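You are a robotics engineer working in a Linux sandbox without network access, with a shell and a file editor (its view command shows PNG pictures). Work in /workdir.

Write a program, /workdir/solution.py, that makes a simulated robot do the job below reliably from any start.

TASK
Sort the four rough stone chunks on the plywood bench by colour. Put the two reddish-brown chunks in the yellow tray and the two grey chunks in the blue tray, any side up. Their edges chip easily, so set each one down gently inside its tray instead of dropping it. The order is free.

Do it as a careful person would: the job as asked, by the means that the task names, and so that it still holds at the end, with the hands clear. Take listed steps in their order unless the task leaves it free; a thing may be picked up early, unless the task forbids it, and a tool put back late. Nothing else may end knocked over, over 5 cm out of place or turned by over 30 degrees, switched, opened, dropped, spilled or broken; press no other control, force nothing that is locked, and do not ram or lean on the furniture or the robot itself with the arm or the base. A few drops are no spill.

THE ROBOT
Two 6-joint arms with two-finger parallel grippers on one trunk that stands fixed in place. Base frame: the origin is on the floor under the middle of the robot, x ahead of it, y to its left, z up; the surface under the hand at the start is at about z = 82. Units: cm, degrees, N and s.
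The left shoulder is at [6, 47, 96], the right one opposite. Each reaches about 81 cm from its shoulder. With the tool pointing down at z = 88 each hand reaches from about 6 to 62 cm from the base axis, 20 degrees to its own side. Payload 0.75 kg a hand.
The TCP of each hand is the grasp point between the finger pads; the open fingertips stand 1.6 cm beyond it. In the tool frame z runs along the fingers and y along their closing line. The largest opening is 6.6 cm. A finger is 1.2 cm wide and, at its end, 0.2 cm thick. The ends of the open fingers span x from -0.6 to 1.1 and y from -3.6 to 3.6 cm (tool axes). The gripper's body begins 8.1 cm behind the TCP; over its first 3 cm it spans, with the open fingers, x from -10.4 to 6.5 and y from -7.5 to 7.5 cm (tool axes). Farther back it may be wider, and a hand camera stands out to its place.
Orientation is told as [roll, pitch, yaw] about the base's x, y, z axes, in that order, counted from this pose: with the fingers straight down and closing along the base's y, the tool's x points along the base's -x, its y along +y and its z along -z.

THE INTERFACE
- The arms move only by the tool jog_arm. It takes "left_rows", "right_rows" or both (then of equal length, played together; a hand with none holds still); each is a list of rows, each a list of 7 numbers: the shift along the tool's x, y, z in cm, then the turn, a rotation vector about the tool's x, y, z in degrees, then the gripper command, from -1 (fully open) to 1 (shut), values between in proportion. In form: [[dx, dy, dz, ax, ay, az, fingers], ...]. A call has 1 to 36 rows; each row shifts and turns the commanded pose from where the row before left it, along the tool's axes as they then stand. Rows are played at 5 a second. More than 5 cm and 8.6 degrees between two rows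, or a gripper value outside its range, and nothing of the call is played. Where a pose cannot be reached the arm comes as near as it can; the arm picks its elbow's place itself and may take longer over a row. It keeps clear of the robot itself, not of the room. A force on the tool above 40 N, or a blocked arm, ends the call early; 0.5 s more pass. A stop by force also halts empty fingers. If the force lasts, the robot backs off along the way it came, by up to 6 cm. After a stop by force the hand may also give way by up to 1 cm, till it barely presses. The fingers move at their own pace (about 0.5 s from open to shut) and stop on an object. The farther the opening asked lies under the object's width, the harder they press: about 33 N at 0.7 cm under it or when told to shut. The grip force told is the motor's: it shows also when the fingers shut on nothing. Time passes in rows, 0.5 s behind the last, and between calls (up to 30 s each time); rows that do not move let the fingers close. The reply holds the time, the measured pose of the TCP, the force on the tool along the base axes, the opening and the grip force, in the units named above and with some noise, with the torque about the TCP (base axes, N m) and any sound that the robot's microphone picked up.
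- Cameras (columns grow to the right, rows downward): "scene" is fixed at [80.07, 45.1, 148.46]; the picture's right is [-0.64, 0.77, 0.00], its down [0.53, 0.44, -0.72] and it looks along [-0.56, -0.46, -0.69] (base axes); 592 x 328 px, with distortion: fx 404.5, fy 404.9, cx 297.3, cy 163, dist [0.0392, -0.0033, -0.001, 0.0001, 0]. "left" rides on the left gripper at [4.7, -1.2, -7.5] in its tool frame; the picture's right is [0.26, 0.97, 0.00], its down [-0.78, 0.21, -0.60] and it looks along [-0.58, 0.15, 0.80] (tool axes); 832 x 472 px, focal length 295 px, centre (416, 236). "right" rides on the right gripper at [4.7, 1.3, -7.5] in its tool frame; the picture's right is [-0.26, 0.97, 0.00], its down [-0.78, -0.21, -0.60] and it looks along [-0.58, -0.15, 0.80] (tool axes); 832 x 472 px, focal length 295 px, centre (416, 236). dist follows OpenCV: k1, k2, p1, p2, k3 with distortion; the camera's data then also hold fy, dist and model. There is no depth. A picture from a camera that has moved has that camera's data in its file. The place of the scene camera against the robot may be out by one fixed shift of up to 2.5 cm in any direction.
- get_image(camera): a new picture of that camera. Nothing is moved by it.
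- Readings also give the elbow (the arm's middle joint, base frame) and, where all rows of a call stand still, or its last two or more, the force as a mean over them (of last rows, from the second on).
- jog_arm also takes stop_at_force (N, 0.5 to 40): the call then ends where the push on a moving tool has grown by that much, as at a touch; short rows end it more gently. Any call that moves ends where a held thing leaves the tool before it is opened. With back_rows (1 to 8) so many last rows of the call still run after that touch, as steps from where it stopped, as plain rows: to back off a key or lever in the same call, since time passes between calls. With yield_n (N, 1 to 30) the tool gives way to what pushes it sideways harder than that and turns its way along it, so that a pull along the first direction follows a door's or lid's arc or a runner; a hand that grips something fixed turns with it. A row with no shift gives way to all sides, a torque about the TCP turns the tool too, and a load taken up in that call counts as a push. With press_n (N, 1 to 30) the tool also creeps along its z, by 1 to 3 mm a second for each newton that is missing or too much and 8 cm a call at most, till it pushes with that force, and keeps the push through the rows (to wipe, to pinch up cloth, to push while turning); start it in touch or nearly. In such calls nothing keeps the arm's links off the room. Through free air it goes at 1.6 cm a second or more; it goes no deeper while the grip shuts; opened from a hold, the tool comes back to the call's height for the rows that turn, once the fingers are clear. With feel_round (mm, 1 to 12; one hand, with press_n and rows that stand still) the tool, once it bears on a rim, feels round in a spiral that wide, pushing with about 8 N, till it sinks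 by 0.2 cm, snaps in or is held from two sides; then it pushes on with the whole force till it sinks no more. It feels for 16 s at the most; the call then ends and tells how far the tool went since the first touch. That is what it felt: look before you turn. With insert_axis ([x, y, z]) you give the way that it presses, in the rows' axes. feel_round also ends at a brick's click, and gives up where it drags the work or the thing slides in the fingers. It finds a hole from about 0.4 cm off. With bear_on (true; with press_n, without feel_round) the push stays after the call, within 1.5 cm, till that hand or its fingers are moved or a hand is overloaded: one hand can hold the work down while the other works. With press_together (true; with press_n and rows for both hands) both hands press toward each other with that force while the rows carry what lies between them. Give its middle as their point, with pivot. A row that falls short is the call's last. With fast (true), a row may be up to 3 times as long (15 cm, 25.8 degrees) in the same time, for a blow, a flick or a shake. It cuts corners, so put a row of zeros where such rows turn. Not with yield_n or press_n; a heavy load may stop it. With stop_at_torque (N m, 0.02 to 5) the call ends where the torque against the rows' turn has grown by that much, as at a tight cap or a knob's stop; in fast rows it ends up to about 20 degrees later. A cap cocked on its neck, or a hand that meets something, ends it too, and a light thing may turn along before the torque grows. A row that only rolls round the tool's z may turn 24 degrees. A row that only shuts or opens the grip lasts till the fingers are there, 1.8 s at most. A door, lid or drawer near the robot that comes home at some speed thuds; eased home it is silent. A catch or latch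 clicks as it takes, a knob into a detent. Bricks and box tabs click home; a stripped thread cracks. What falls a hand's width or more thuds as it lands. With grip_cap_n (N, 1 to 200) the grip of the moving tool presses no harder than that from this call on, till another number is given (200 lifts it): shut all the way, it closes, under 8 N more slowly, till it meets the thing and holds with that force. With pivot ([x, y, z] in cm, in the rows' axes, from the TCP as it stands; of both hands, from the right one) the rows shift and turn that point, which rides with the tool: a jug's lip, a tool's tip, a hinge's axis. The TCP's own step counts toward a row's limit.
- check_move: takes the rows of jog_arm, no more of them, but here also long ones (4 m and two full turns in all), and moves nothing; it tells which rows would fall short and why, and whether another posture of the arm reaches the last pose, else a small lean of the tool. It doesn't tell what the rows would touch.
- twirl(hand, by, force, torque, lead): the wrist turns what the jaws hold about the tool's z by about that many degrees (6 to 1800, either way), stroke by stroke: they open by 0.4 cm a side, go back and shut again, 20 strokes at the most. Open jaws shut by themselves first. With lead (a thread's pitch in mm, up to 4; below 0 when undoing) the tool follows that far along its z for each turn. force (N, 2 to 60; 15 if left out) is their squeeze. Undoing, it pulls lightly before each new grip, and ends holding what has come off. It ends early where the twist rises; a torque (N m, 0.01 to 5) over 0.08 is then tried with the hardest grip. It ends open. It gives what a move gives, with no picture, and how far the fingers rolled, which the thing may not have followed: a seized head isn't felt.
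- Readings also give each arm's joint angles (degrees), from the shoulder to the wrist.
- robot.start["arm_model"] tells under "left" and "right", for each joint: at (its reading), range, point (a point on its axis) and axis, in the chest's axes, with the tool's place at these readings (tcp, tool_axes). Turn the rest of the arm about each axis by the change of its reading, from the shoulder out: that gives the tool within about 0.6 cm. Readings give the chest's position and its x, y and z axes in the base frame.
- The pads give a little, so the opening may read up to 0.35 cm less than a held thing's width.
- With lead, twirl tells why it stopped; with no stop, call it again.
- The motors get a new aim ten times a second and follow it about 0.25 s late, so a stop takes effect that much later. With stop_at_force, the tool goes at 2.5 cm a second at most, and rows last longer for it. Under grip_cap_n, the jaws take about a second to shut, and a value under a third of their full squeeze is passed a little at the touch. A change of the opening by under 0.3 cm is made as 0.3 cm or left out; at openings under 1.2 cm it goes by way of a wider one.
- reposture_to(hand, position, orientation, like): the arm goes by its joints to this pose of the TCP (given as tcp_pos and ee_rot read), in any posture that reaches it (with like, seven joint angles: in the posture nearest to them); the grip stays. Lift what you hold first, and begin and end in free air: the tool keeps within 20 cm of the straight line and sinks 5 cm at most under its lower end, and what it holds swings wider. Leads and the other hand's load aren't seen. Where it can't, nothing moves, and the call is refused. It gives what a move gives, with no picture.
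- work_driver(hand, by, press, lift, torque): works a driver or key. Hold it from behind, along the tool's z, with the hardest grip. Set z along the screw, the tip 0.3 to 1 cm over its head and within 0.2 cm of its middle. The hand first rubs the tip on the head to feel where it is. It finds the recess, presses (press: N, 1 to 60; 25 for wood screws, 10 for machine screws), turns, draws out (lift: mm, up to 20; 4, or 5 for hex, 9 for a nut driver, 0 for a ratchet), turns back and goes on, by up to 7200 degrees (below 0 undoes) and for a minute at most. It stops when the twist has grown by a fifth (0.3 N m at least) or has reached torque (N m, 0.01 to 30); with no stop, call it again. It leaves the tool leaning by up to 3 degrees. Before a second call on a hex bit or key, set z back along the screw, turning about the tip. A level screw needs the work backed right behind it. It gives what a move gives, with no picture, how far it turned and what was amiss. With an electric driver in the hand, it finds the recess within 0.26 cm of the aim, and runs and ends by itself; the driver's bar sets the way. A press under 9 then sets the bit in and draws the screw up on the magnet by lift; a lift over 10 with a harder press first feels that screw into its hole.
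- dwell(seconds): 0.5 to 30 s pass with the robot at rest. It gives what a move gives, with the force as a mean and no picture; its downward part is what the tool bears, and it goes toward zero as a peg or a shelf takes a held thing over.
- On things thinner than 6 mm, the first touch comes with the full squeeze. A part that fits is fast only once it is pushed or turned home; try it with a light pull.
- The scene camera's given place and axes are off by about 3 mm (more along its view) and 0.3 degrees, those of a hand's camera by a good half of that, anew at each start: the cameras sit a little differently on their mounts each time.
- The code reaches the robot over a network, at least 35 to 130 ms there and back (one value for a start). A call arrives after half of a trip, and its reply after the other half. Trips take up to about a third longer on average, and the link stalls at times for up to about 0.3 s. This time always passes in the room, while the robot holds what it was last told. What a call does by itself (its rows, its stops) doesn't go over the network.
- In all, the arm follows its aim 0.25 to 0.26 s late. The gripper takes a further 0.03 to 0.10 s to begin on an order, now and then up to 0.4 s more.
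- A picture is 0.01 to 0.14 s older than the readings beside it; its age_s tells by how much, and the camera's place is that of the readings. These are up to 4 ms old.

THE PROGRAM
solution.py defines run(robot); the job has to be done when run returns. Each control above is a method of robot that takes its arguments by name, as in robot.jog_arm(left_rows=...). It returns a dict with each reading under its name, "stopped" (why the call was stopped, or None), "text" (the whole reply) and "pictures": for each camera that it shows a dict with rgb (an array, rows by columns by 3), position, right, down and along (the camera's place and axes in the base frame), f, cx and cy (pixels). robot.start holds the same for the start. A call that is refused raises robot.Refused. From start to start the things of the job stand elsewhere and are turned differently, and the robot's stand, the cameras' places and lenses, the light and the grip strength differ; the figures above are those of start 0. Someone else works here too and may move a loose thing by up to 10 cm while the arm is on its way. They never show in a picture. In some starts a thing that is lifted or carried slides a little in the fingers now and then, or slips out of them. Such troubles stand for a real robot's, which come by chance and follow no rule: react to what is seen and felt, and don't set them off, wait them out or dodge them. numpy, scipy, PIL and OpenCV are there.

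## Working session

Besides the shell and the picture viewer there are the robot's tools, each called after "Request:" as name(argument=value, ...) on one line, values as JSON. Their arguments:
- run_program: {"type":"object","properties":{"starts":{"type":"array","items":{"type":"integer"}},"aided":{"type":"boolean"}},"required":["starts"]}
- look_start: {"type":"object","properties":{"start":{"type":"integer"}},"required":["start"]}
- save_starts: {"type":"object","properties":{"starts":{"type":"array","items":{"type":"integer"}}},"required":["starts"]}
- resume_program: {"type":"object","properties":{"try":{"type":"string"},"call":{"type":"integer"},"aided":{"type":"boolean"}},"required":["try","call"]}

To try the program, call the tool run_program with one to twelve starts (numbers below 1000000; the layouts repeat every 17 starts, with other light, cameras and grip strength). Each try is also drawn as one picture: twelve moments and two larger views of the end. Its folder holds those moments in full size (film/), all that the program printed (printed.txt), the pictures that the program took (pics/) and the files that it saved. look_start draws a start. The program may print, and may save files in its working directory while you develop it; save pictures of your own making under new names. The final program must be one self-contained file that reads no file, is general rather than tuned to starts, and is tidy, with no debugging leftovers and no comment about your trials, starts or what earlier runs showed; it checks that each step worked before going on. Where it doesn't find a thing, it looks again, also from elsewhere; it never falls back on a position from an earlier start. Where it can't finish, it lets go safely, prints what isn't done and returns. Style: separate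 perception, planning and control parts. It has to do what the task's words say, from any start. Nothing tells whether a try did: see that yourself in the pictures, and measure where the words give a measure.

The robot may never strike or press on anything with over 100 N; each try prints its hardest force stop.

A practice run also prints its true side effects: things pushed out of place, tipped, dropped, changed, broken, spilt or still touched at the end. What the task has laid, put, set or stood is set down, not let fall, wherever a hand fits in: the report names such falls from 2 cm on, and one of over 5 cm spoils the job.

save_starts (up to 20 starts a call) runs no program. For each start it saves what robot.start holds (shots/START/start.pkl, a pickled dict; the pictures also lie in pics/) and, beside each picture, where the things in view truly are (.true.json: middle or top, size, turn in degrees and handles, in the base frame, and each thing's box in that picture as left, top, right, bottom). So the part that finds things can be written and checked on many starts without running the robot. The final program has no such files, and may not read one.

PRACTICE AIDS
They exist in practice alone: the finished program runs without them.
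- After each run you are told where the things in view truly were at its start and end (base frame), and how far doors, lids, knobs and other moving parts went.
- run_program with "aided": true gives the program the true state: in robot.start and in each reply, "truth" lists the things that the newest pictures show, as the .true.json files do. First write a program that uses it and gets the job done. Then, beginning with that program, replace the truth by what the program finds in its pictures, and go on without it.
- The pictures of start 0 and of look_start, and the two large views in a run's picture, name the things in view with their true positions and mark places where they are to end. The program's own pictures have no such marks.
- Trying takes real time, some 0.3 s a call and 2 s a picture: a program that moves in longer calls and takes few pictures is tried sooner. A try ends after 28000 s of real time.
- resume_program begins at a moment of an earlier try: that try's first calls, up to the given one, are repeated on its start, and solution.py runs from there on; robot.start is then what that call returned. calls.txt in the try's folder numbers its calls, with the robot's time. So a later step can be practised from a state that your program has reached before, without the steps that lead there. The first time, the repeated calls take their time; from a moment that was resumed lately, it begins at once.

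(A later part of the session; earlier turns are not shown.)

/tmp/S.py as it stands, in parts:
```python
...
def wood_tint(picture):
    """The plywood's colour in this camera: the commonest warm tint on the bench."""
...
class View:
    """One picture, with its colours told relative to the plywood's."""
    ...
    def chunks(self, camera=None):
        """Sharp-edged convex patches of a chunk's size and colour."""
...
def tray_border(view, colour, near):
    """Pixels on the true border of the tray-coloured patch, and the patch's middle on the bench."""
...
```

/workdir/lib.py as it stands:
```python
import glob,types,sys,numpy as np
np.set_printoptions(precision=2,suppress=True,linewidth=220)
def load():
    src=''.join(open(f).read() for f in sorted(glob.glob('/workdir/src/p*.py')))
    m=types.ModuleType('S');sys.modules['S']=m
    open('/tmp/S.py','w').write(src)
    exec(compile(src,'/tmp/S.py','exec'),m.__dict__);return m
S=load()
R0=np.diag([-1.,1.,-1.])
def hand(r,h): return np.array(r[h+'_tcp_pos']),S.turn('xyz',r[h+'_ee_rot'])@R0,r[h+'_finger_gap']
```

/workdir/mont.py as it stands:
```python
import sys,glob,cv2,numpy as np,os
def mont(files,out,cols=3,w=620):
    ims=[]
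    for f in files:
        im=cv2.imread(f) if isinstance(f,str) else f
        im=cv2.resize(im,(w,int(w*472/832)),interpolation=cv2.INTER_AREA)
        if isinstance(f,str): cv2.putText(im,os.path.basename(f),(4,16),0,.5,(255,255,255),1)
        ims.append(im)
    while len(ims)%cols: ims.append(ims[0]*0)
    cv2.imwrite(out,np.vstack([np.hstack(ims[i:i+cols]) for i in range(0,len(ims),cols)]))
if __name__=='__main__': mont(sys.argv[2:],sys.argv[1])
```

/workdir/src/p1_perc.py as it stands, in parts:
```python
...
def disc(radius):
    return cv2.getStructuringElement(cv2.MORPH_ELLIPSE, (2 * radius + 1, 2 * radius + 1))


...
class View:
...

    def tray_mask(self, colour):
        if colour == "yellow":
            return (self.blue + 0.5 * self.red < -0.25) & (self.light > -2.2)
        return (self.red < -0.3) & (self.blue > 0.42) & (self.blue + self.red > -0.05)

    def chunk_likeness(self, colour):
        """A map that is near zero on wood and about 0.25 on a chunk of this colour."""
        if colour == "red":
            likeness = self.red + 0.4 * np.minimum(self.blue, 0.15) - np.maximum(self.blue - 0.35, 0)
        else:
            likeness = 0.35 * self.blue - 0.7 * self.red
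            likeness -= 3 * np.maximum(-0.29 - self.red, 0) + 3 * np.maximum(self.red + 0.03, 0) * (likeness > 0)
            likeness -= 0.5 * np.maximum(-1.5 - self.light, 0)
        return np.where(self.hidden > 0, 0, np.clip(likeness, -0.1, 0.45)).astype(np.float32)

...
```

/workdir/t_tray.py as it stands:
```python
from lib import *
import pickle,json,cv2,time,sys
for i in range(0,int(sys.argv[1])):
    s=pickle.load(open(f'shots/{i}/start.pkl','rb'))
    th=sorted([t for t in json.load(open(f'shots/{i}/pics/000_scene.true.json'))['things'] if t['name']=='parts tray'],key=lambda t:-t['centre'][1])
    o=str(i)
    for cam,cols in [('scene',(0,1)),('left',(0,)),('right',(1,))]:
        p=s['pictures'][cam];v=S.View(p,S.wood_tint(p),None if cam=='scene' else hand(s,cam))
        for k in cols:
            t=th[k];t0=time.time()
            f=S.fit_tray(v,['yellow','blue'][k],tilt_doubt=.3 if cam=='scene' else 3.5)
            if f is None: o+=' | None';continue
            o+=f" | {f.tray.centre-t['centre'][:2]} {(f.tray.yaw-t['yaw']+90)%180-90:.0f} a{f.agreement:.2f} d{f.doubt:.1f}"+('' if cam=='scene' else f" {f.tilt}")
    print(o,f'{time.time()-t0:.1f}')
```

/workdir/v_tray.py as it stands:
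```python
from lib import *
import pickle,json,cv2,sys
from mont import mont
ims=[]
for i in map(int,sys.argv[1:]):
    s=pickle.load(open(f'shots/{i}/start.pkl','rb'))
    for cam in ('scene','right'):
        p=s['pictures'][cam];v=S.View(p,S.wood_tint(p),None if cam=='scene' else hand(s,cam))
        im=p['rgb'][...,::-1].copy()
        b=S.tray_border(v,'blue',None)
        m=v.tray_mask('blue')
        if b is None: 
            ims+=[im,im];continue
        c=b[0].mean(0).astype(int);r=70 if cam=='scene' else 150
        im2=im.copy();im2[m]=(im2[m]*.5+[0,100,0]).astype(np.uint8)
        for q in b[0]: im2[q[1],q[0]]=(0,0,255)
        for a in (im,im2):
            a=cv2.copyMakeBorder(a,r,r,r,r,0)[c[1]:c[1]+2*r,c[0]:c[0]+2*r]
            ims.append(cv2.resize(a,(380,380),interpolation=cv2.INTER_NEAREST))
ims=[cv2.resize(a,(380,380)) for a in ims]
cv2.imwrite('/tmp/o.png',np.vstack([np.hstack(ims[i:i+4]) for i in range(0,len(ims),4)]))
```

```bash
cd /workdir && python - <<'EOF'
import re
s=open('src/p1_perc.py').read()
old=s[s.index("    def tray_mask"):s.index("    def chunk_likeness")]
new='''    def tray_mask(self, colour):
        if colour == "yellow":
            return (self.blue + 0.5 * self.red < -0.22) & (self.light > -2.2) & (self.hidden == 0)
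        bluish = (self.blue - self.red > 0.36) & (self.red < -0.07) & (self.blue + self.red > -0.05)
        bluish &= self.hidden == 0
        core = cv2.morphologyEx((bluish & (self.red < -0.26) & (self.blue > 0.46)).astype(np.uint8),
                                cv2.MORPH_OPEN, disc(self.grain))
        blurred_edge = cv2.dilate(core, disc(2 * self.grain)) > 0
        shaded_wall = (cv2.dilate(core, disc(8)) > 0) & (self.light < -1.25)
        return bluish & (blurred_edge | shaded_wall)

'''
open('src/p1_perc.py','w').write(s.replace(old,new))
s=open('v_tray.py').read()
s=s.replace("for cam in ('scene','right'):","for cam,col in (('scene','yellow'),('scene','blue')):").replace("tray_border(v,'blue'","tray_border(v,col").replace("tray_mask('blue')","tray_mask(col)")
open('v_tray.py','w').write(s)
EOF
python v_tray.py 27 9 73 && python t_tray.py 34
```

```text
0 | [ 1.72 -0.14] 2 a0.88 d0.4 | [ 0.64 -0.72] -1 a0.99 d0.5 | [0.73 0.2 ] 3 a0.98 d0.6 [-1.3  -0.71] | [ 0.32 -0.36] -4 a1.00 d0.3 [2.14 0.98] 0.1
1 | [-1.58 -0.06] -0 a1.00 d0.5 | [-1.6  -0.19] -0 a1.00 d0.6 | [0.14 0.06] 2 a1.00 d0.7 [ 1.6  -1.37] | [0.24 0.65] -0 a0.93 d0.4 [-1.12  0.22] 0.1
2 | [ 0.54 -1.43] -0 a0.73 d0.6 | [ 0.74 -1.62] 1 a1.00 d0.6 | [-0.4  -0.03] -4 a1.00 d0.5 [ 3.61 -1.86] | [-0.8  -0.59] 1 a0.99 d0.5 [-2.9  -0.44] 0.1
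3 | [-0.52 -0.38] 1 a0.89 d0.7 | [-2.26 -0.74] -1 a1.00 d0.8 | [-0.11  0.97] 0 a1.00 d0.4 [1.93 0.06] | [0.36 0.14] 1 a0.99 d0.3 [-0.68 -3.11] 0.1
4 | [0.3  1.57] 0 a0.87 d0.5 | [-0.39  1.01] -0 a1.00 d0.5 | [-0.98  0.29] 4 a1.00 d0.3 [2.24 0.06] | [1.22 0.32] 1 a0.98 d0.6 [1.17 1.79] 0.1
5 | [-0.59 -0.99] -1 a0.93 d0.7 | [-2.34 -1.92] 0 a1.00 d0.9 | [1.06 0.5 ] -1 a1.00 d0.3 [0.64 1.63] | [ 0.23 -0.3 ] -1 a1.00 d0.5 [ 1.42 -0.69] 0.2
6 | [1.24 1.08] -0 a0.83 d0.6 | [-0.01  1.11] -1 a0.98 d0.4 | [ 1.08 -0.04] -2 a1.00 d0.7 [ 0.43 -0.29] | [-0.34 -0.4 ] -1 a0.99 d0.5 [-2.7  -2.09] 0.1
7 | [ 1.26 -0.84] -1 a0.66 d1.4 | [-0.26  0.79] -2 a1.00 d0.7 | [-0.44  0.62] 1 a1.00 d0.6 [ 1.19 -3.57] | [-0.38 -0.03] -1 a1.00 d0.4 [-2.21 -0.19] 0.1
8 | [-1.14 -1.47] -0 a1.00 d0.4 | [-1.32 -1.82] 0 a1.00 d0.5 | [ 1.33 -0.45] -4 a0.99 d0.4 [-2.52  2.64] | [0.42 0.5 ] 2 a1.00 d0.5 [-0.28  1.02] 0.1
9 | [0.47 2.05] 0 a0.98 d0.5 | [-0.06  1.39] -1 a1.00 d0.5 | [-0.25  0.35] 0 a0.97 d0.7 [ 3.72 -0.82] | [1.38 0.37] 2 a0.93 d0.5 [0.64 0.44] 0.1
10 | [ 0.74 -1.37] -1 a1.00 d0.7 | [ 0.53 -1.5 ] -0 a1.00 d0.5 | [ 1.04 -1.22] -2 a1.00 d0.4 [ 3.31 -2.17] | [0.73 0.99] 2 a0.93 d0.4 [-0.58  0.63] 0.1
11 | [ 1.2 -0.4] 1 a0.92 d0.6 | [ 0.82 -0.74] 0 a1.00 d0.4 | [0.56 1.33] -0 a0.99 d0.3 [-1.23  0.36] | [0.67 0.1 ] 2 a1.00 d0.8 [-0.37  0.15] 0.1
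12 | [ 1.86 -1.22] -0 a0.98 d0.6 | [ 0.29 -1.88] 0 a1.00 d0.7 | [0.13 0.99] 1 a1.00 d0.4 [-1.02 -1.19] | [ 0.35 -0.25] 4 a1.00 d0.4 [ 3.76 -0.5 ] 0.2
13 | [-0.26  2.67] 1 a0.99 d0.6 | [-0.34  2.04] -0 a1.00 d0.5 | [-0.82 -0.61] 3 a1.00 d1.0 [ 1.49 -0.57] | [0.98 0.33] 3 a1.00 d0.6 [-0.64 -2.99] 0.1
14 | [-0.67 -1.23] 0 a0.93 d0.5 | [-1.36 -1.44] 0 a1.00 d0.7 | [-0.47  1.21] 3 a1.00 d0.7 [0.02 0.36] | [-0.24  1.23] 1 a1.00 d0.4 [-3.33 -2.51] 0.2
15 | [ 0.98 -2.59] 0 a0.89 d0.7 | [-0.8  -1.09] 0 a0.95 d0.4 | [-0.62  0.51] 2 a1.00 d0.9 [-0.36  0.35] | [ 0.08 -0.66] -3 a1.00 d0.5 [-0.9   0.38] 0.1
16 | [ 0.46 -1.13] -0 a0.99 d0.7 | [-0.63 -1.51] -1 a1.00 d0.8 | [-0.41  1.43] 1 a1.00 d0.5 [3.27 0.32] | [1.03 0.6 ] 2 a1.00 d0.3 [1.84 2.1 ] 0.1
17 | [ 1.69 -1.01] 1 a0.77 d0.6 | [ 1.38 -1.28] -0 a0.98 d0.4 | [1.02 0.36] 3 a0.95 d1.1 [-0.56 -0.9 ] | [ 0.25 -0.95] -3 a1.00 d0.3 [1.88 2.07] 0.1
18 | [-2.    1.12] 1 a1.00 d0.6 | [-2.06  0.37] 1 a0.99 d0.5 | [-0.36  0.23] 2 a1.00 d0.8 [ 1.87 -1.64] | [-0.28  0.22] -0 a1.00 d0.4 [-1.04  1.  ] 0.2
19 | [ 0.19 -1.68] -0 a1.00 d0.5 | [ 0.12 -1.11] 0 a1.00 d0.7 | [ 1.11 -0.58] -4 a1.00 d0.6 [ 2.72 -4.92] | [-0.19 -0.15] 0 a1.00 d0.3 [-1.85 -1.57] 0.1
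20 | [-0.31  0.97] 1 a0.88 d0.5 | [-0.6   1.08] 0 a0.95 d0.5 | [-0.65  0.23] 0 a1.00 d0.4 [0.53 1.58] | [0.42 0.13] 1 a1.00 d0.3 [-0.54 -3.72] 0.1
21 | [ 0.04 -0.91] 2 a0.96 d0.8 | [-1.89 -0.49] 0 a1.00 d0.7 | [-1.09 -0.23] 5 a0.99 d0.5 [ 0.83 -0.85] | [1.65 0.39] 2 a1.00 d0.3 [0.9  1.44] 0.1
22 | [ 0.83 -1.42] -1 a0.81 d0.9 | [-0.91 -0.4 ] -1 a0.98 d0.5 | [1.13 0.69] -2 a1.00 d0.3 [0.92 1.57] | [-0.03 -0.4 ] -1 a1.00 d0.7 [1.27 0.38] 0.1
23 | [0.92 2.39] -1 a0.95 d0.7 | [0.33 2.32] 0 a0.95 d0.4 | [0.21 0.54] -3 a1.00 d0.3 [0.64 1.23] | [-0.5  -0.49] -1 a1.00 d0.3 [-2.82 -2.27] 0.1
24 | [1.4 0. ] -1 a1.00 d0.7 | [ 1.28 -1.03] -0 a1.00 d0.5 | [-0.01  0.78] 1 a0.99 d0.5 [ 0.5  -4.57] | [-0.73  0.03] -1 a1.00 d0.5 [-1.19 -0.84] 0.2
25 | [-1.3  -2.57] 0 a1.00 d0.3 | [-1.44 -3.11] -0 a1.00 d0.5 | [0.56 0.46] -5 a1.00 d0.5 [-3.09  3.24] | [0.85 1.06] 1 a1.00 d0.8 [0.67 0.57] 0.1
26 | [-0.32 -0.44] 0 a0.94 d0.8 | [-1.84  0.6 ] -0 a1.00 d0.5 | [0.31 0.67] 0 a1.00 d0.6 [3.57 0.08] | [0.95 0.33] 2 a1.00 d0.3 [ 1.43 -0.  ] 0.1
27 | [-1.42  0.63] -1 a1.00 d0.6 | [-2.17  0.27] -0 a0.99 d0.6 | [ 1.2  -1.89] -3 a1.00 d0.6 [ 4.01 -2.91] | [0.58 1.13] 2 a0.99 d0.3 [-0.46  1.1 ] 0.1
28 | [0.73 1.3 ] 1 a0.90 d0.5 | [-1.65  0.6 ] 0 a0.98 d0.5 | [0.33 1.05] -0 a0.99 d0.4 [-1.6   0.96] | [ 1.33 -0.03] 3 a0.98 d0.4 [-1.25 -1.16] 0.1
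29 | [-1.8   0.52] 1 a0.95 d0.5 | [-2.08  0.27] 0 a1.00 d0.4 | [0.34 0.38] -0 a1.00 d0.2 [-0.59 -1.58] | [ 1.02 -0.45] 4 a0.99 d0.3 [2.79 0.98] 0.2
30 | [-2.52  1.46] 1 a1.00 d0.8 | [24.36 44.6 ] 76 a0.90 d0.7 | [-0.62  0.61] 1 a1.00 d0.9 [ 1.26 -2.36] | [1.08 0.55] 3 a1.00 d0.5 [-0.82 -2.91] 0.1
31 | [-0.42 -1.32] 0 a0.83 d0.5 | [-1.51 -2.06] 0 a0.99 d0.5 | [-0.21  0.99] 4 a1.00 d0.6 [-1.06  0.71] | [-0.57  0.96] 1 a1.00 d0.5 [-4.39 -2.7 ] 0.2
32 | [-0.22 -1.03] -1 a1.00 d0.5 | [-1.58 -1.8 ] -0 a1.00 d0.6 | [-0.39  0.06] 2 a1.00 d0.9 [-1.24 -0.21] | [-0.81 -0.12] -3 a1.00 d0.5 [-0.17  0.78] 0.1
33 | [ 0.44 -0.57] -2 a0.88 d0.7 | [-2.47 -0.09] -1 a0.99 d0.5 | [-0.66  1.1 ] 1 a1.00 d0.5 [2.24 0.77] | [1.16 0.21] 3 a1.00 d0.3 [2.15 0.93] 0.1
```

View /tmp/o.png

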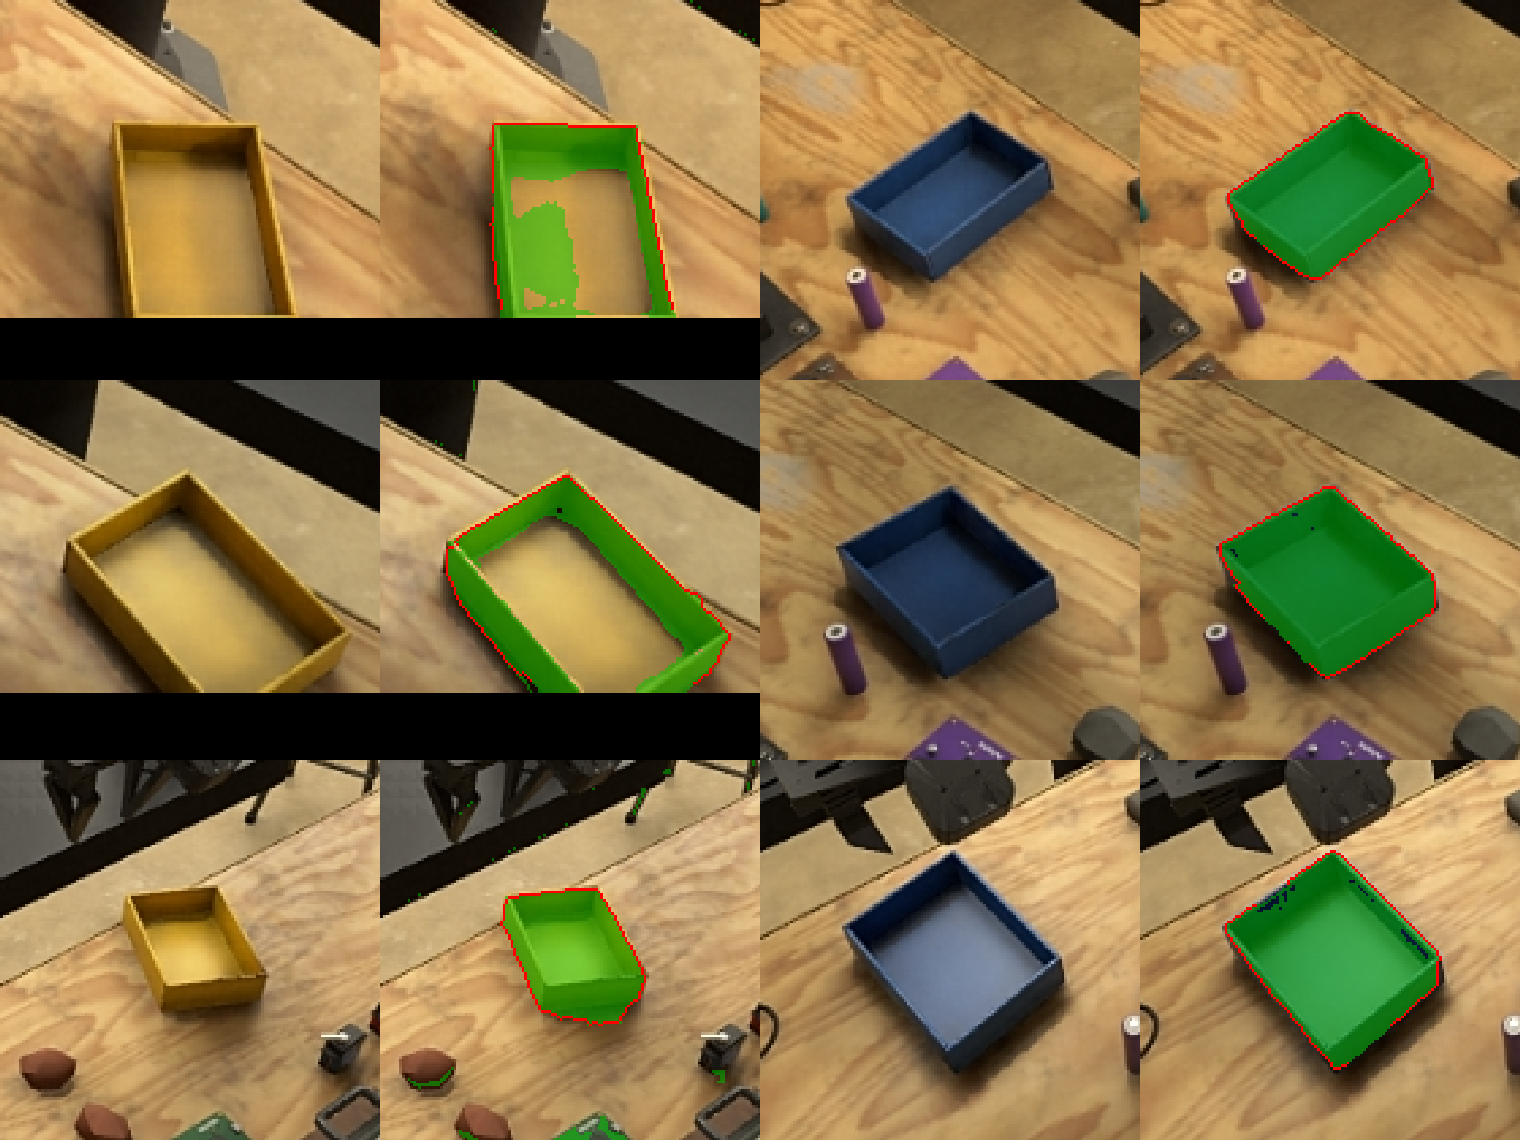

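```bash
cd /workdir && python - <<'EOF'
from lib import *
import pickle,cv2
ims=[]
for i in (30,44):
    s=pickle.load(open(f'shots/{i}/start.pkl','rb'));p=s['pictures']['scene'];v=S.View(p,S.wood_tint(p))
    im=p['rgb'][...,::-1].copy();im2=im.copy();m=v.tray_mask('blue');im2[m]=(0,255,0)
    for c in v.chunks(): cv2.circle(im2,tuple(c.pixel.astype(int)),3,(0,0,255),-1)
    ims.append(np.hstack([cv2.resize(a,(800,450)) for a in (im,im2)]))
cv2.imwrite('/tmp/o.png',np.vstack(ims))
EOF
```

```text
(no output)
```

View /tmp/o.png

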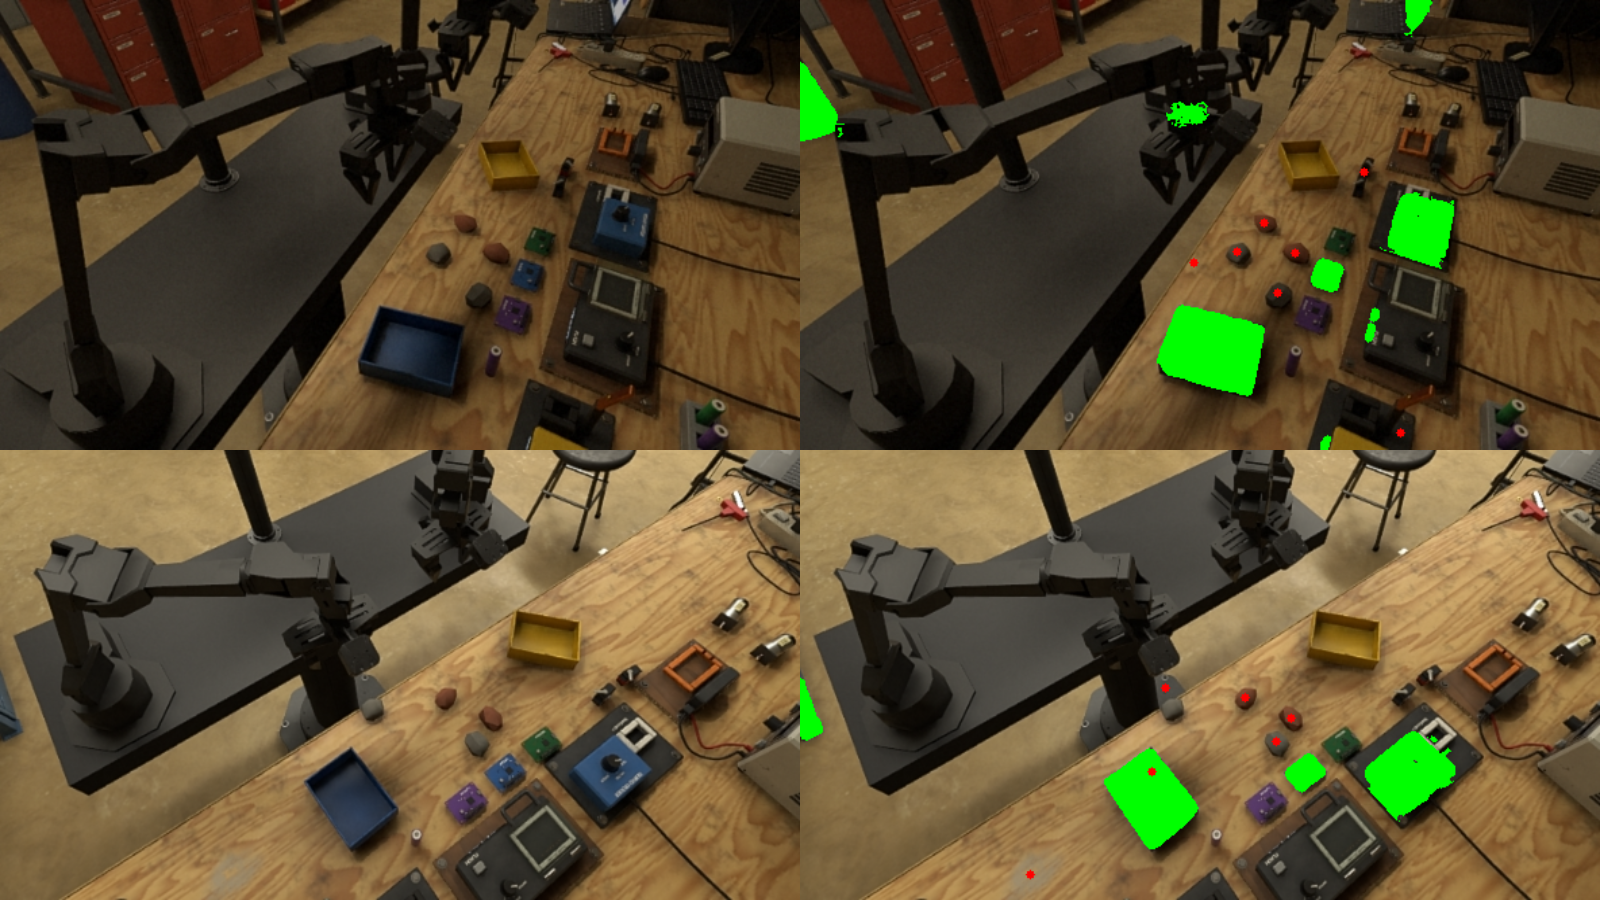

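```bash
cd /workdir && python - <<'EOF'
from lib import *
import pickle,json,cv2,collections
D=collections.defaultdict(list)
for i in range(17):
    seen=set()
    for cam in ('scene','left','right'):
        for t in json.load(open(f'shots/{i}/pics/000_{cam}.true.json'))['things']:
            c=t.get('centre') or t.get('top')
            if c is None: continue
            k=(t['name'],tuple(c))
            if k in seen: continue
            seen.add(k)
            if c[0]<85 and abs(c[1])<70: D[(t['name'],tuple(t.get('size',[])))].append(c)
for k,v in D.items():
    v=np.array(v);print(k,len(v),v.min(0),v.max(0))
L=pickle.load(open('runs/002_start0/log.pkl','rb'))
print([(t,list(r.get('pictures',{}))) for t,r in L])
EOF
```

```text
('rock sample', (5.6, 4.3, 3.1)) 17 [33.1 -6.2 83.5] [46.6 15.9 83.5]
('parts tray', (15.0, 11.0, 4.0)) 34 [ 35.7 -39.2  84. ] [50.9 36.5 84. ]
('rock sample', (5.3, 4.6, 3.0)) 17 [ 34.2 -16.8  83.5] [41.2  7.5 83.5]
('rock sample', (5.4, 4.2, 3.0)) 17 [34.  -6.5 83.5] [56.6 28.3 83.5]
('rock sample', (5.4, 4.3, 3.0)) 17 [ 42.  -18.   83.5] [56.6  8.  83.5]
('battery cell', (1.8, 1.8, 6.5)) 30 [ 51.8 -49.6  85.2] [ 64.  -12.   85.2]
('circuit board', (7.0, 5.0, 1.6)) 50 [ 52.  -19.6  82.8] [64.2 20.  82.8]
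('blue servo horn', ()) 17 [51.5 16.9 86.3] [63.7 36.5 86.3]
('servo', (5.4, 2.0, 3.7)) 27 [51.8 18.4 83.8] [64.  46.  83.8]
('red servo horn', ()) 12 [52.1 25.  86.3] [64.3 44.6 86.3]
('board programmer flash key', ()) 7 [ 69.2 -12.5  86.5] [74.2 -2.5 86.5]
('servo tester dial', ()) 9 [65.  19.  88.2] [75.  24.  88.2]
('cell tester contact arm', ()) 4 [ 72.4 -25.   93.5] [ 77.4 -20.   93.5]
('board programmer safety lid', ()) 4 [71.3 -0.2 87.6] [71.3  4.8 87.6]
('encoder test rig zero key', ()) 1 [ 73.3 -46.   99.5] [ 73.3 -46.   99.5]
('encoder test rig handwheel', ()) 1 [ 72.6 -41.   90.3] [ 72.6 -41.   90.3]
('black test lead', ()) 1 [72.5 44.2 83.3] [72.5 44.2 83.3]
('board programmer firmware dial', ()) 1 [ 74.2 -10.6  87.2] [ 74.2 -10.6  87.2]
('cell tester test key', ()) 1 [ 70.2 -28.   86.7] [ 70.2 -28.   86.7]
[('right go [ 30. -35. 108.]', []), ('left go [33.5 15.9 99.5]', []), ('left pic', ['left']), ('left go [33.5 15.9 99.5]', []), ('left pic', ['left']), ('left go [33.5 15.9 93.5]', []), ('left pic', ['left']), ('left go [33.5 15.9 89.5]', []), ('left pic', ['left']), ('left go [33.5 15.9 89.5]', []), ('left pic', ['left']), ('left go [33.5 15.9 84.2]', []), ('left pic', ['left']), ('scene pic', ['scene']), ('left go [33.38 15.99 84.19]', []), ('left pic', ['left']), ('left go [33.38 15.99 91.19]', []), ('left pic', ['left']), ('left go [35.7 28.1 91. ]', []), ('left pic', ['left']), ('left go [35.7 28.1 86. ]', []), ('left go [35.7 28.1 85.5]', []), ('left go [35.7 28.1 85. ]', []), ('left go [35.7 28.1 84.6]', []), ('left go [35.7 28.1 84.2]', []), ('left go [35.7 28.1 83.8]', []), ('left go [35.7 28.1 83.4]', []), ('left go [35.7 28.1 83. ]', []), ('left pic', ['left']), ('scene pic', ['scene']), ('left go [35.88 27.97 83.99]', []), ('left pic', ['left']),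 ('left go [35.88 27.97 93.99]', []), ('left pic', ['left'])]
```

```bash
cd /workdir && ls runs/002_start0/pics runs/007_start13/pics | head -80; python mont.py /tmp/o.png $(ls runs/002_start0/pics/*.png | tail -9)
```

```text
runs/002_start0/pics:
000_left.json
000_left.png
000_right.json
000_right.png
000_scene.json
000_scene.png
004_left.json
004_left.png
006_left.json
006_left.png
008_left.json
008_left.png
010_left.json
010_left.png
012_left.json
012_left.png
015_left.json
015_left.png
016_scene.json
016_scene.png
018_left.json
018_left.png
020_left.json
020_left.png
023_left.json
023_left.png
034_left.json
034_left.png
035_scene.json
035_scene.png
037_left.json
037_left.png
039_left.json
039_left.png

runs/007_start13/pics:
000_left.json
000_left.png
000_right.json
000_right.png
000_scene.json
000_scene.png
008_left.json
008_left.png
010_right.json
010_right.png
012_left.json
012_left.png
015_right.json
015_right.png
017_left.json
017_left.png
019_right.json
019_right.png
021_left.json
021_left.png
024_right.json
024_right.png
026_left.json
026_left.png
028_right.json
028_right.png
030_left.json
030_left.png
033_right.json
033_right.png
038_scene.json
038_scene.png
040_scene.json
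040_scene.png
042_scene.json
042_scene.png
044_scene.json
044_scene.png
```

View /tmp/o.png

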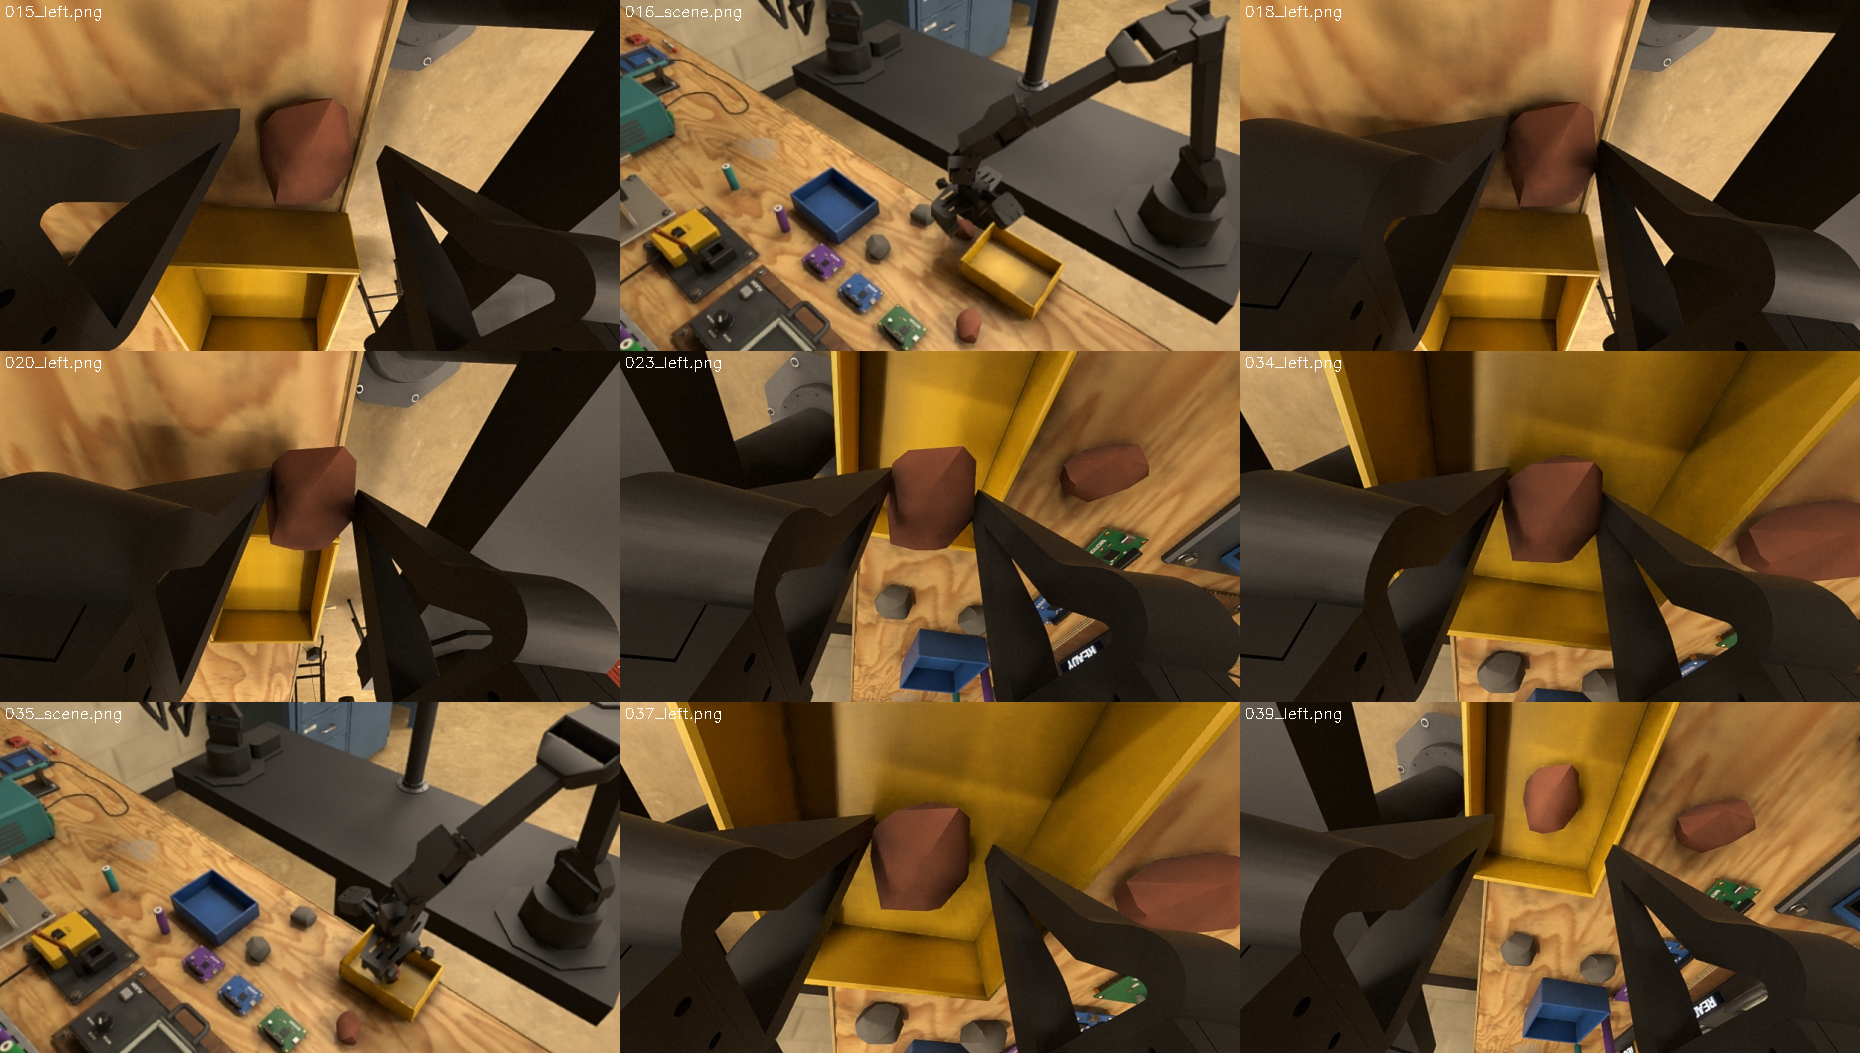

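```bash
cd /workdir && cat > t_hand.py <<'EOF'
from lib import *
import pickle,json,cv2,time
T=[];F=[];t0=time.time()
for i in range(77):
    s=pickle.load(open(f'shots/{i}/start.pkl','rb'))
    allr=[t for t in json.load(open(f'shots/{i}/pics/000_scene.true.json'))['things'] if t['name']=='rock sample']
    for cam in ('left','right'):
        p=s['pictures'][cam]
        v=S.View(p,S.wood_tint(p),hand(s,cam));cs=v.chunks()
        for c in cs:
            d=c.dbg;row=[i+.1*(cam=='left'),c.colour=='red',*c.centre,c.score,d['area'],d['sol'],d['short'],d['long'],*d['col'],*d['sd'],d['ring'],c.whole,np.linalg.norm(c.centre-v.camera.position[:2])]
            ok=any(np.linalg.norm(c.centre-t['centre'][:2])<2.5+.08*row[-1] for t in allr)
            (T if ok else F).append(row)
print(time.time()-t0)
T=np.array(T);F=np.array(F);np.set_printoptions(precision=3)
print('i red x y score area sol short long r b l sdr sdb sdl ring whole dist')
for k in (0,1):
    t=T[(T[:,1]==k)&(T[:,-2]==1)];print(len(t));print(np.percentile(t,[0,2,10,50,90,98,100],axis=0))
    f=F[F[:,1]==k];print(len(f));print(f[np.argsort(-f[:,4])][:22])
pickle.dump((T,F),open('/tmp/TFh.pkl','wb'))
EOF
python t_hand.py
```

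```text
9.75034499168396
i red x y score area sol short long r b l sdr sdb sdl ring whole dist
121
[[  0.      0.     32.702 -19.635   0.135   7.      0.97    1.917   4.172  -0.223   0.375  -0.67    0.002   0.003   0.04    0.843   1.      5.252]
 [  2.      0.     32.844 -19.202   0.155  14.719   0.972   3.861   4.467  -0.222   0.378  -0.524   0.002   0.003   0.058   0.879   1.      6.274]
 [  7.      0.     33.5   -15.357   0.174  15.199   0.976   3.954   4.589  -0.219   0.385  -0.407   0.004   0.004   0.065   0.981   1.      8.833]
 [ 37.1     0.     37.435  -2.31    0.182  16.521   0.981   4.193   4.823  -0.21    0.395  -0.247   0.005   0.006   0.084   1.      1.     15.502]
 [ 68.      0.     46.874   4.526   0.186  18.293   0.986   4.521   5.075  -0.199   0.403  -0.162   0.009   0.012   0.115   1.      1.     24.018]
 [ 75.      0.     48.742   7.771   0.188  19.343   0.989   4.773   5.298  -0.193   0.408  -0.13    0.013   0.02    0.175   1.      1.     28.084]
 [ 76.1     0.     55.565   8.843   0.19   19.607   0.99    4.931   5.462  -0.177   0.41   -0.068   0.015   0.028   0.24    1.      1.     31.746]]
229
[[ 19.1     0.     39.532   2.447   0.18   11.521   0.974   3.012   4.494  -0.217   0.393  -0.352   0.006   0.006   0.086   0.788   0.     21.368]
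 [  3.1     0.     40.783 -13.68    0.165   7.266   0.958   2.013   5.154  -0.354   0.739  -1.127   0.022   0.01    0.035   0.366   0.     30.226]
 [ 75.      0.     64.801 -31.923   0.165   5.722   0.953   2.173   3.028  -0.306   0.586   0.288   0.009   0.005   0.209   0.125   0.     43.33 ]
 [ 28.1     0.     59.293  30.992   0.157   5.096   0.942   2.259   2.896  -0.216   0.418  -0.32    0.031   0.046   0.3     0.824   0.     37.281]
 [ 64.1     0.     50.504  32.659   0.156  14.36    0.948   3.27    5.324  -0.183   0.386  -1.127   0.055   0.091   0.402   1.      1.     13.276]
 [ 13.1     0.     66.736  52.611   0.155   7.768   0.941   2.286   3.955  -0.219   0.439  -0.884   0.013   0.023   0.217   0.743   0.     34.209]
 [ 13.1     0.     50.932  32.324   0.154  16.105   0.954   3.283   5.904  -0.191   0.403  -1.022   0.046   0.09    0.414   0.966   1.     11.28 ]
 [ 36.1     0.     52.911  30.553   0.146  14.849   0.93    3.995   4.696  -0.209   0.421  -1.232   0.072   0.119   0.414   0.74    1.     24.25 ]
 [ 62.1     0.     59.261  31.144   0.145   5.137   0.926   2.226   2.875  -0.188   0.394  -0.346   0.027   0.048   0.295   0.804   0.     37.309]
 [ 49.      0.     66.19  -34.476   0.142   8.774   0.926   2.379   4.128  -0.307   0.613   0.065   0.006   0.01    0.321   0.03    0.     45.456]
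 [  9.1     0.     54.885  31.998   0.142  14.713   0.928   4.276   4.311  -0.193   0.412  -1.193   0.043   0.091   0.349   0.936   1.     32.893]
 [ 60.1     0.     54.899  32.004   0.141  16.104   0.928   4.203   4.786  -0.193   0.442  -1.147   0.05    0.091   0.343   0.962   1.     33.331]
 [ 43.1     0.     54.68   32.155   0.141  15.48    0.926   4.127   4.551  -0.202   0.403  -1.189   0.062   0.108   0.363   0.927   1.     32.661]
 [ 30.1     0.     49.6    33.201   0.139  14.261   0.929   3.89    4.549  -0.196   0.397  -1.321   0.052   0.1     0.386   0.951   1.     28.912]
 [ 19.1     0.     52.637  30.281   0.138  14.869   0.92    3.853   4.624  -0.222   0.459  -1.091   0.058   0.109   0.378   0.744   1.     30.158]
 [ 24.1     0.     52.246  28.621   0.137  14.746   0.918   4.097   4.594  -0.196   0.441  -1.108   0.056   0.102   0.346   0.92    1.     29.053]
 [ 75.1     0.     67.052  41.88    0.136   6.007   0.908   2.1     3.557  -0.185   0.405  -1.334   0.038   0.056   0.354   0.681   1.     42.048]
 [ 60.1     0.     55.477  40.402   0.136   5.257   0.917   2.035   3.492  -0.21    0.434  -0.65    0.02    0.025   0.251   0.625   1.     37.835]
 [ 40.1     0.     65.254  36.618   0.135   5.466   0.937   2.322   2.795  -0.229   0.555  -0.385   0.033   0.043   0.271   0.5     1.     44.135]
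 [ 17.1     0.     55.772  39.546   0.135  16.747   0.928   3.874   5.342  -0.203   0.423  -1.024   0.066   0.106   0.38    0.952   1.     22.994]
 [ 75.1     0.     53.04   28.118   0.134  14.897   0.912   3.812   5.     -0.169   0.4    -1.322   0.078   0.127   0.403   0.941   1.     23.99 ]
 [ 19.1     0.     67.084  41.408   0.13    5.912   0.899   1.955   3.75   -0.193   0.408  -1.214   0.035   0.043   0.318   0.744   1.     48.062]]
112
[[ 0.1    1.    32.205 -3.157  0.164 10.415  0.956  2.821  4.29   0.2    0.165 -0.746  0.006  0.006  0.034  0.808  1.     5.819]
 [ 2.022  1.    32.322 -3.096  0.176 13.637  0.969  3.646  4.39   0.203  0.177 -0.648  0.007  0.008  0.048  0.879  1.     6.321]
 [ 9.1    1.    33.761  0.238  0.178 15.101  0.974  3.845  4.591  0.208  0.188 -0.582  0.009  0.01   0.063  0.932  1.    10.025]
 [38.     1.    40.234  8.914  0.183 16.356  0.98   4.126  4.995  0.217  0.198 -0.471  0.012  0.013  0.096  1.     1.    17.777]
 [69.     1.    50.116 16.059  0.186 18.179  0.984  4.419  5.46   0.234  0.207 -0.39   0.017  0.019  0.144  1.     1.    25.667]
 [74.88   1.    55.005 29.723  0.187 19.621  0.986  4.608  5.663  0.239  0.211 -0.319  0.024  0.035  0.178  1.     1.    29.081]
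 [76.1    1.    55.533 29.856  0.188 20.442  0.986  4.797  5.899  0.24   0.216 -0.264  0.028  0.043  0.184  1.     1.    32.307]]
81
[[ 7.1    1.    51.236 35.928  0.154  7.505  0.938  1.9    4.672  0.403  0.269 -1.021  0.212  0.122  0.36   0.722  1.    25.369]
 [74.1    1.    64.281 44.254  0.151  7.716  0.933  1.879  4.705  0.453  0.282 -0.949  0.193  0.1    0.336  0.662  1.    32.922]
 [ 0.1    1.    54.519 47.594  0.15   7.768  0.931  1.898  4.803  0.43   0.271 -0.973  0.193  0.103  0.33   0.747  1.    27.279]
 [15.1    1.    58.04  40.285  0.148  5.022  0.929  2.338  2.642  0.376  0.35  -0.656  0.086  0.055  0.238  0.22   0.    46.563]
 [75.1    1.    51.484 35.712  0.147  7.624  0.925  1.89   4.592  0.383  0.254 -1.041  0.203  0.12   0.352  0.714  1.    25.441]
 [66.1    1.    57.96  39.482  0.146  8.479  0.929  1.972  4.984  0.481  0.243 -1.104  0.221  0.105  0.357  0.674  1.    24.482]
 [12.1    1.    62.807 35.099  0.142 10.505  0.92   2.518  5.017  0.449  0.294 -0.688  0.236  0.119  0.383  0.692  1.    48.238]
 [35.1    1.    56.824 39.037  0.141  7.907  0.923  1.895  4.889  0.433  0.236 -1.023  0.211  0.116  0.328  0.716  1.    21.045]
 [70.1    1.    64.684 47.973  0.14   5.693  0.936  2.349  3.51   0.355 -0.388 -0.545  0.054  0.193  0.15   0.     0.    43.299]
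 [18.1    1.    55.539 38.567  0.14   7.376  0.916  1.948  4.482  0.413  0.305 -0.849  0.186  0.088  0.302  0.638  1.    36.866]
 [63.1    1.    63.131 34.383  0.14  10.209  0.917  2.503  4.868  0.498  0.304 -0.737  0.268  0.126  0.417  0.855  1.    41.3  ]
 [24.1    1.    50.807 35.839  0.138  7.599  0.912  1.951  4.53   0.401  0.307 -0.879  0.191  0.091  0.315  0.681  1.    31.302]
 [32.1    1.    57.945 39.859  0.137  6.725  0.914  1.85   4.3    0.451  0.287 -0.858  0.224  0.084  0.356  0.362  0.    39.481]
 [27.1    1.    61.295 38.477  0.135  8.379  0.911  2.393  4.365  0.372  0.297 -0.755  0.197  0.104  0.327  0.672  1.    41.606]
 [40.1    1.    65.637 44.026  0.13  10.029  0.904  2.604  4.748  0.461  0.272 -0.767  0.223  0.098  0.335  0.694  1.    48.185]
 [46.1    1.    62.568 34.234  0.13   9.896  0.902  2.52   4.755  0.473  0.311 -0.809  0.25   0.091  0.375  0.776  1.    41.071]
 [72.1    1.    56.316 33.468  0.127  8.825  0.895  2.284  4.672  0.487  0.29  -0.945  0.234  0.077  0.37   0.697  0.    41.473]
 [44.1    1.    60.71  38.566  0.126  7.827  0.9    2.25   4.256  0.485  0.303 -0.819  0.223  0.126  0.371  0.677  1.    41.267]
 [57.1    1.    65.497 43.904  0.126  8.695  0.901  2.26   4.724  0.41   0.34  -0.655  0.221  0.111  0.355  0.542  1.    48.163]
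 [34.1    1.    54.187 47.31   0.126  7.649  0.906  1.922  4.701  0.36   0.213 -1.032  0.184  0.116  0.305  0.753  0.    25.307]
 [19.1    1.    51.626 36.851  0.124  7.04   0.9    1.973  4.245  0.399  0.294 -0.887  0.209  0.104  0.322  0.683  1.    32.519]
 [55.1    1.    56.585 34.174  0.122  8.322  0.894  2.192  4.458  0.469  0.296 -0.833  0.239  0.093  0.372  0.699  0.    35.643]]
```

```bash
cd /workdir && python - <<'EOF'
from lib import *
import pickle,pprint
s=pickle.load(open('shots/3/start.pkl','rb'))
print([k for k in s]);pprint.pprint(s['arm_model']['left'],width=200);print(s['chest position'] if 'chest position' in s else [ (k,v) for k,v in s.items() if 'chest' in k])
p=s['pictures']['left'];print({k:v for k,v in p.items() if k!='rgb'})
L=pickle.load(open('runs/002_start0/log.pkl','rb'))
print(L[1][1]['text']); print(L[1][1].keys())
EOF
cat runs/002_start0/calls.txt | head; ls runs/006_start0; grep -i -m5 "commanded" runs/006_start0/printed.txt | cut -c1-600
```

```text
['stopped', 'text', 'time_s', 'left_tcp_pos', 'left_ee_rot', 'left_ft_force', 'left_torque', 'left_finger_gap', 'left_gripper_force', 'left_joint angles', 'left_elbow', 'right_tcp_pos', 'right_ee_rot', 'right_ft_force', 'right_torque', 'right_finger_gap', 'right_gripper_force', 'right_joint angles', 'right_elbow', 'chest position', 'chest axes', 'pictures', 'arm_model']
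{'at': [50.88, 11.35, 0.0, 82.09, 0.02, 87.26, 50.74],
 'axis': [[0.0, 0.0, -1.0], [0.7758, 0.631, 0.0], [0.0, 0.0, 0.0], [0.7758, 0.631, 0.0], [-0.6299, 0.7744, 0.0599], [0.7758, 0.631, -0.0004], [0.0079, -0.0091, 0.9999]],
 'point': [[6.0, 47.0, -4.8], [6.0, 47.0, 0.0], [6.0, 47.0, 0.0], [13.41, 37.89, 28.24], [26.01, 22.4, 27.04], [32.3, 14.66, 26.44], [32.22, 14.75, 15.97]],
 'range': [[-175.0, 175.0], [-104.0, 70.0], [0.0, 0.0], [2.0, 178.0], [-175.0, 175.0], [-105.0, 126.0], [-175.0, 175.0]],
 'slides': [False, False, False, False, False, False, False],
 'tcp': [32.15, 14.84, 6.47],
 'tool_axes': [[-1.0, 0.0016, 0.0072], [0.0017, 1.0, 0.0091], [-0.0072, 0.0091, -0.9999]]}
[-0.01, 0.01, 96.0]
{'position': array([ 27.54,  13.49, 109.99]), 'right': array([-0.25,  0.97,  0.01]), 'down': array([0.78, 0.2 , 0.59]), 'along': array([ 0.57,  0.16, -0.81]), 'f': 294.9, 'cx': 416.0, 'cy': 236.0, 'age_s': 0.107}
time_s: 5.8
left_tcp_pos: [33.55, 16.27, 99.48]
left_ee_rot: [0.1, -0.3, 83.7]
left_ft_force: [-9.8, 11.5, -4.1]
left_torque: [0.28, 0.19, -0.04]
left_finger_gap: 6.59
left_gripper_force: 0.1
left_joint angles: [48.2, 11.3, 0.0, 87.8, -0.1, 81.1, 131.9]
left_elbow: [13.8, 38.29, 124.2]
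right_tcp_pos: [30.06, -34.9, 107.76]
right_ee_rot: [0.6, 0.4, 0.2]
right_ft_force: [9.7, 6.7, 3.6]
right_torque: [0.09, -0.4, -0.05]
right_finger_gap: 6.59
right_gripper_force: 0.0
right_joint angles: [26.2, -16.9, 0.0, 104.4, 0.7, 92.6, 26.0]
right_elbow: [3.29, -48.31, 126.39]
left joints allow a turn about the tool's z of: [300.0, -40.0]
chest position: [-0.01, -0.01, 96.0]
chest axes: [[1.0, 0.0, 0.0], [0.0, 1.0, 0.0], [0.0, 0.0, 1.0]]
dict_keys(['stopped', 'text', 'time_s', 'left_tcp_pos', 'left_ee_rot', 'left_ft_force', 'left_torque', 'left_finger_gap', 'left_gripper_force', 'left_joint angles', 'left_elbow', 'right_tcp_pos', 'right_ee_rot', 'right_ft_force', 'right_torque', 'right_finger_gap', 'right_gripper_force', 'right_joint angles', 'right_elbow', "left joints allow a turn about the tool's z of", 'chest position', 'chest axes', 'truth', 'pictures'])
1 3.0 s jog_arm
2 5.8 s jog_arm
3 5.9 s get_image
4 6.7 s jog_arm
5 6.8 s get_image
6 8.1 s jog_arm
7 8.2 s get_image
8 9.2 s jog_arm
9 9.3 s get_image
10 10.2 s jog_arm
calls.txt
film
film.png
pics
printed.txt
solution.py
left touch 3 0.3 t 70.4 cmd [41. 14. 82.] err [ 0.3  -0.09  1.56] rot [-0.09 -0.58  0.2 ] F [5.3, -4.6, 3.0] gap 6.59 stopped in row 13 (left hand): the force on the tool changed by as much as was asked; the commanded pose now lies on the row's line, as far along as the tool got
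left touch 5 0.3 t 77.5 cmd [41. 14. 82.] err [ 0.28 -0.27  1.56] rot [-0.72 -0.71  0.2 ] F [4.5, -4.1, 1.6] gap 6.59 stopped in row 14 (left hand): the force on the tool changed by as much as was asked; the commanded pose now lies on the row's line, as far along as the tool got
left touch 5 0.5 t 83.9 cmd [41. 14. 82.] err [ 0.27 -0.16  1.58] rot [-0.78 -0.79  0.2 ] F [4.8, -4.4, 2.3] gap 6.59 stopped in row 8 (left hand): the force on the tool changed by as much as was asked; the commanded pose now lies on the row's line, as far along as the tool got
left touch 8 0.3 t 91.1 cmd [41. 14. 82.] err [ 0.33 -0.26  1.6 ] rot [-0.71 -0.71  0.09] F [3.2, -3.6, 1.7] gap 6.59 stopped in row 14 (left hand): the force on the tool changed by as much as was asked; the commanded pose now lies on the row's line, as far along as the tool got
stopped in row 14 (left hand): the force on the tool changed by as much as was asked; the commanded pose now lies on the row's line, as far along as the tool got
```

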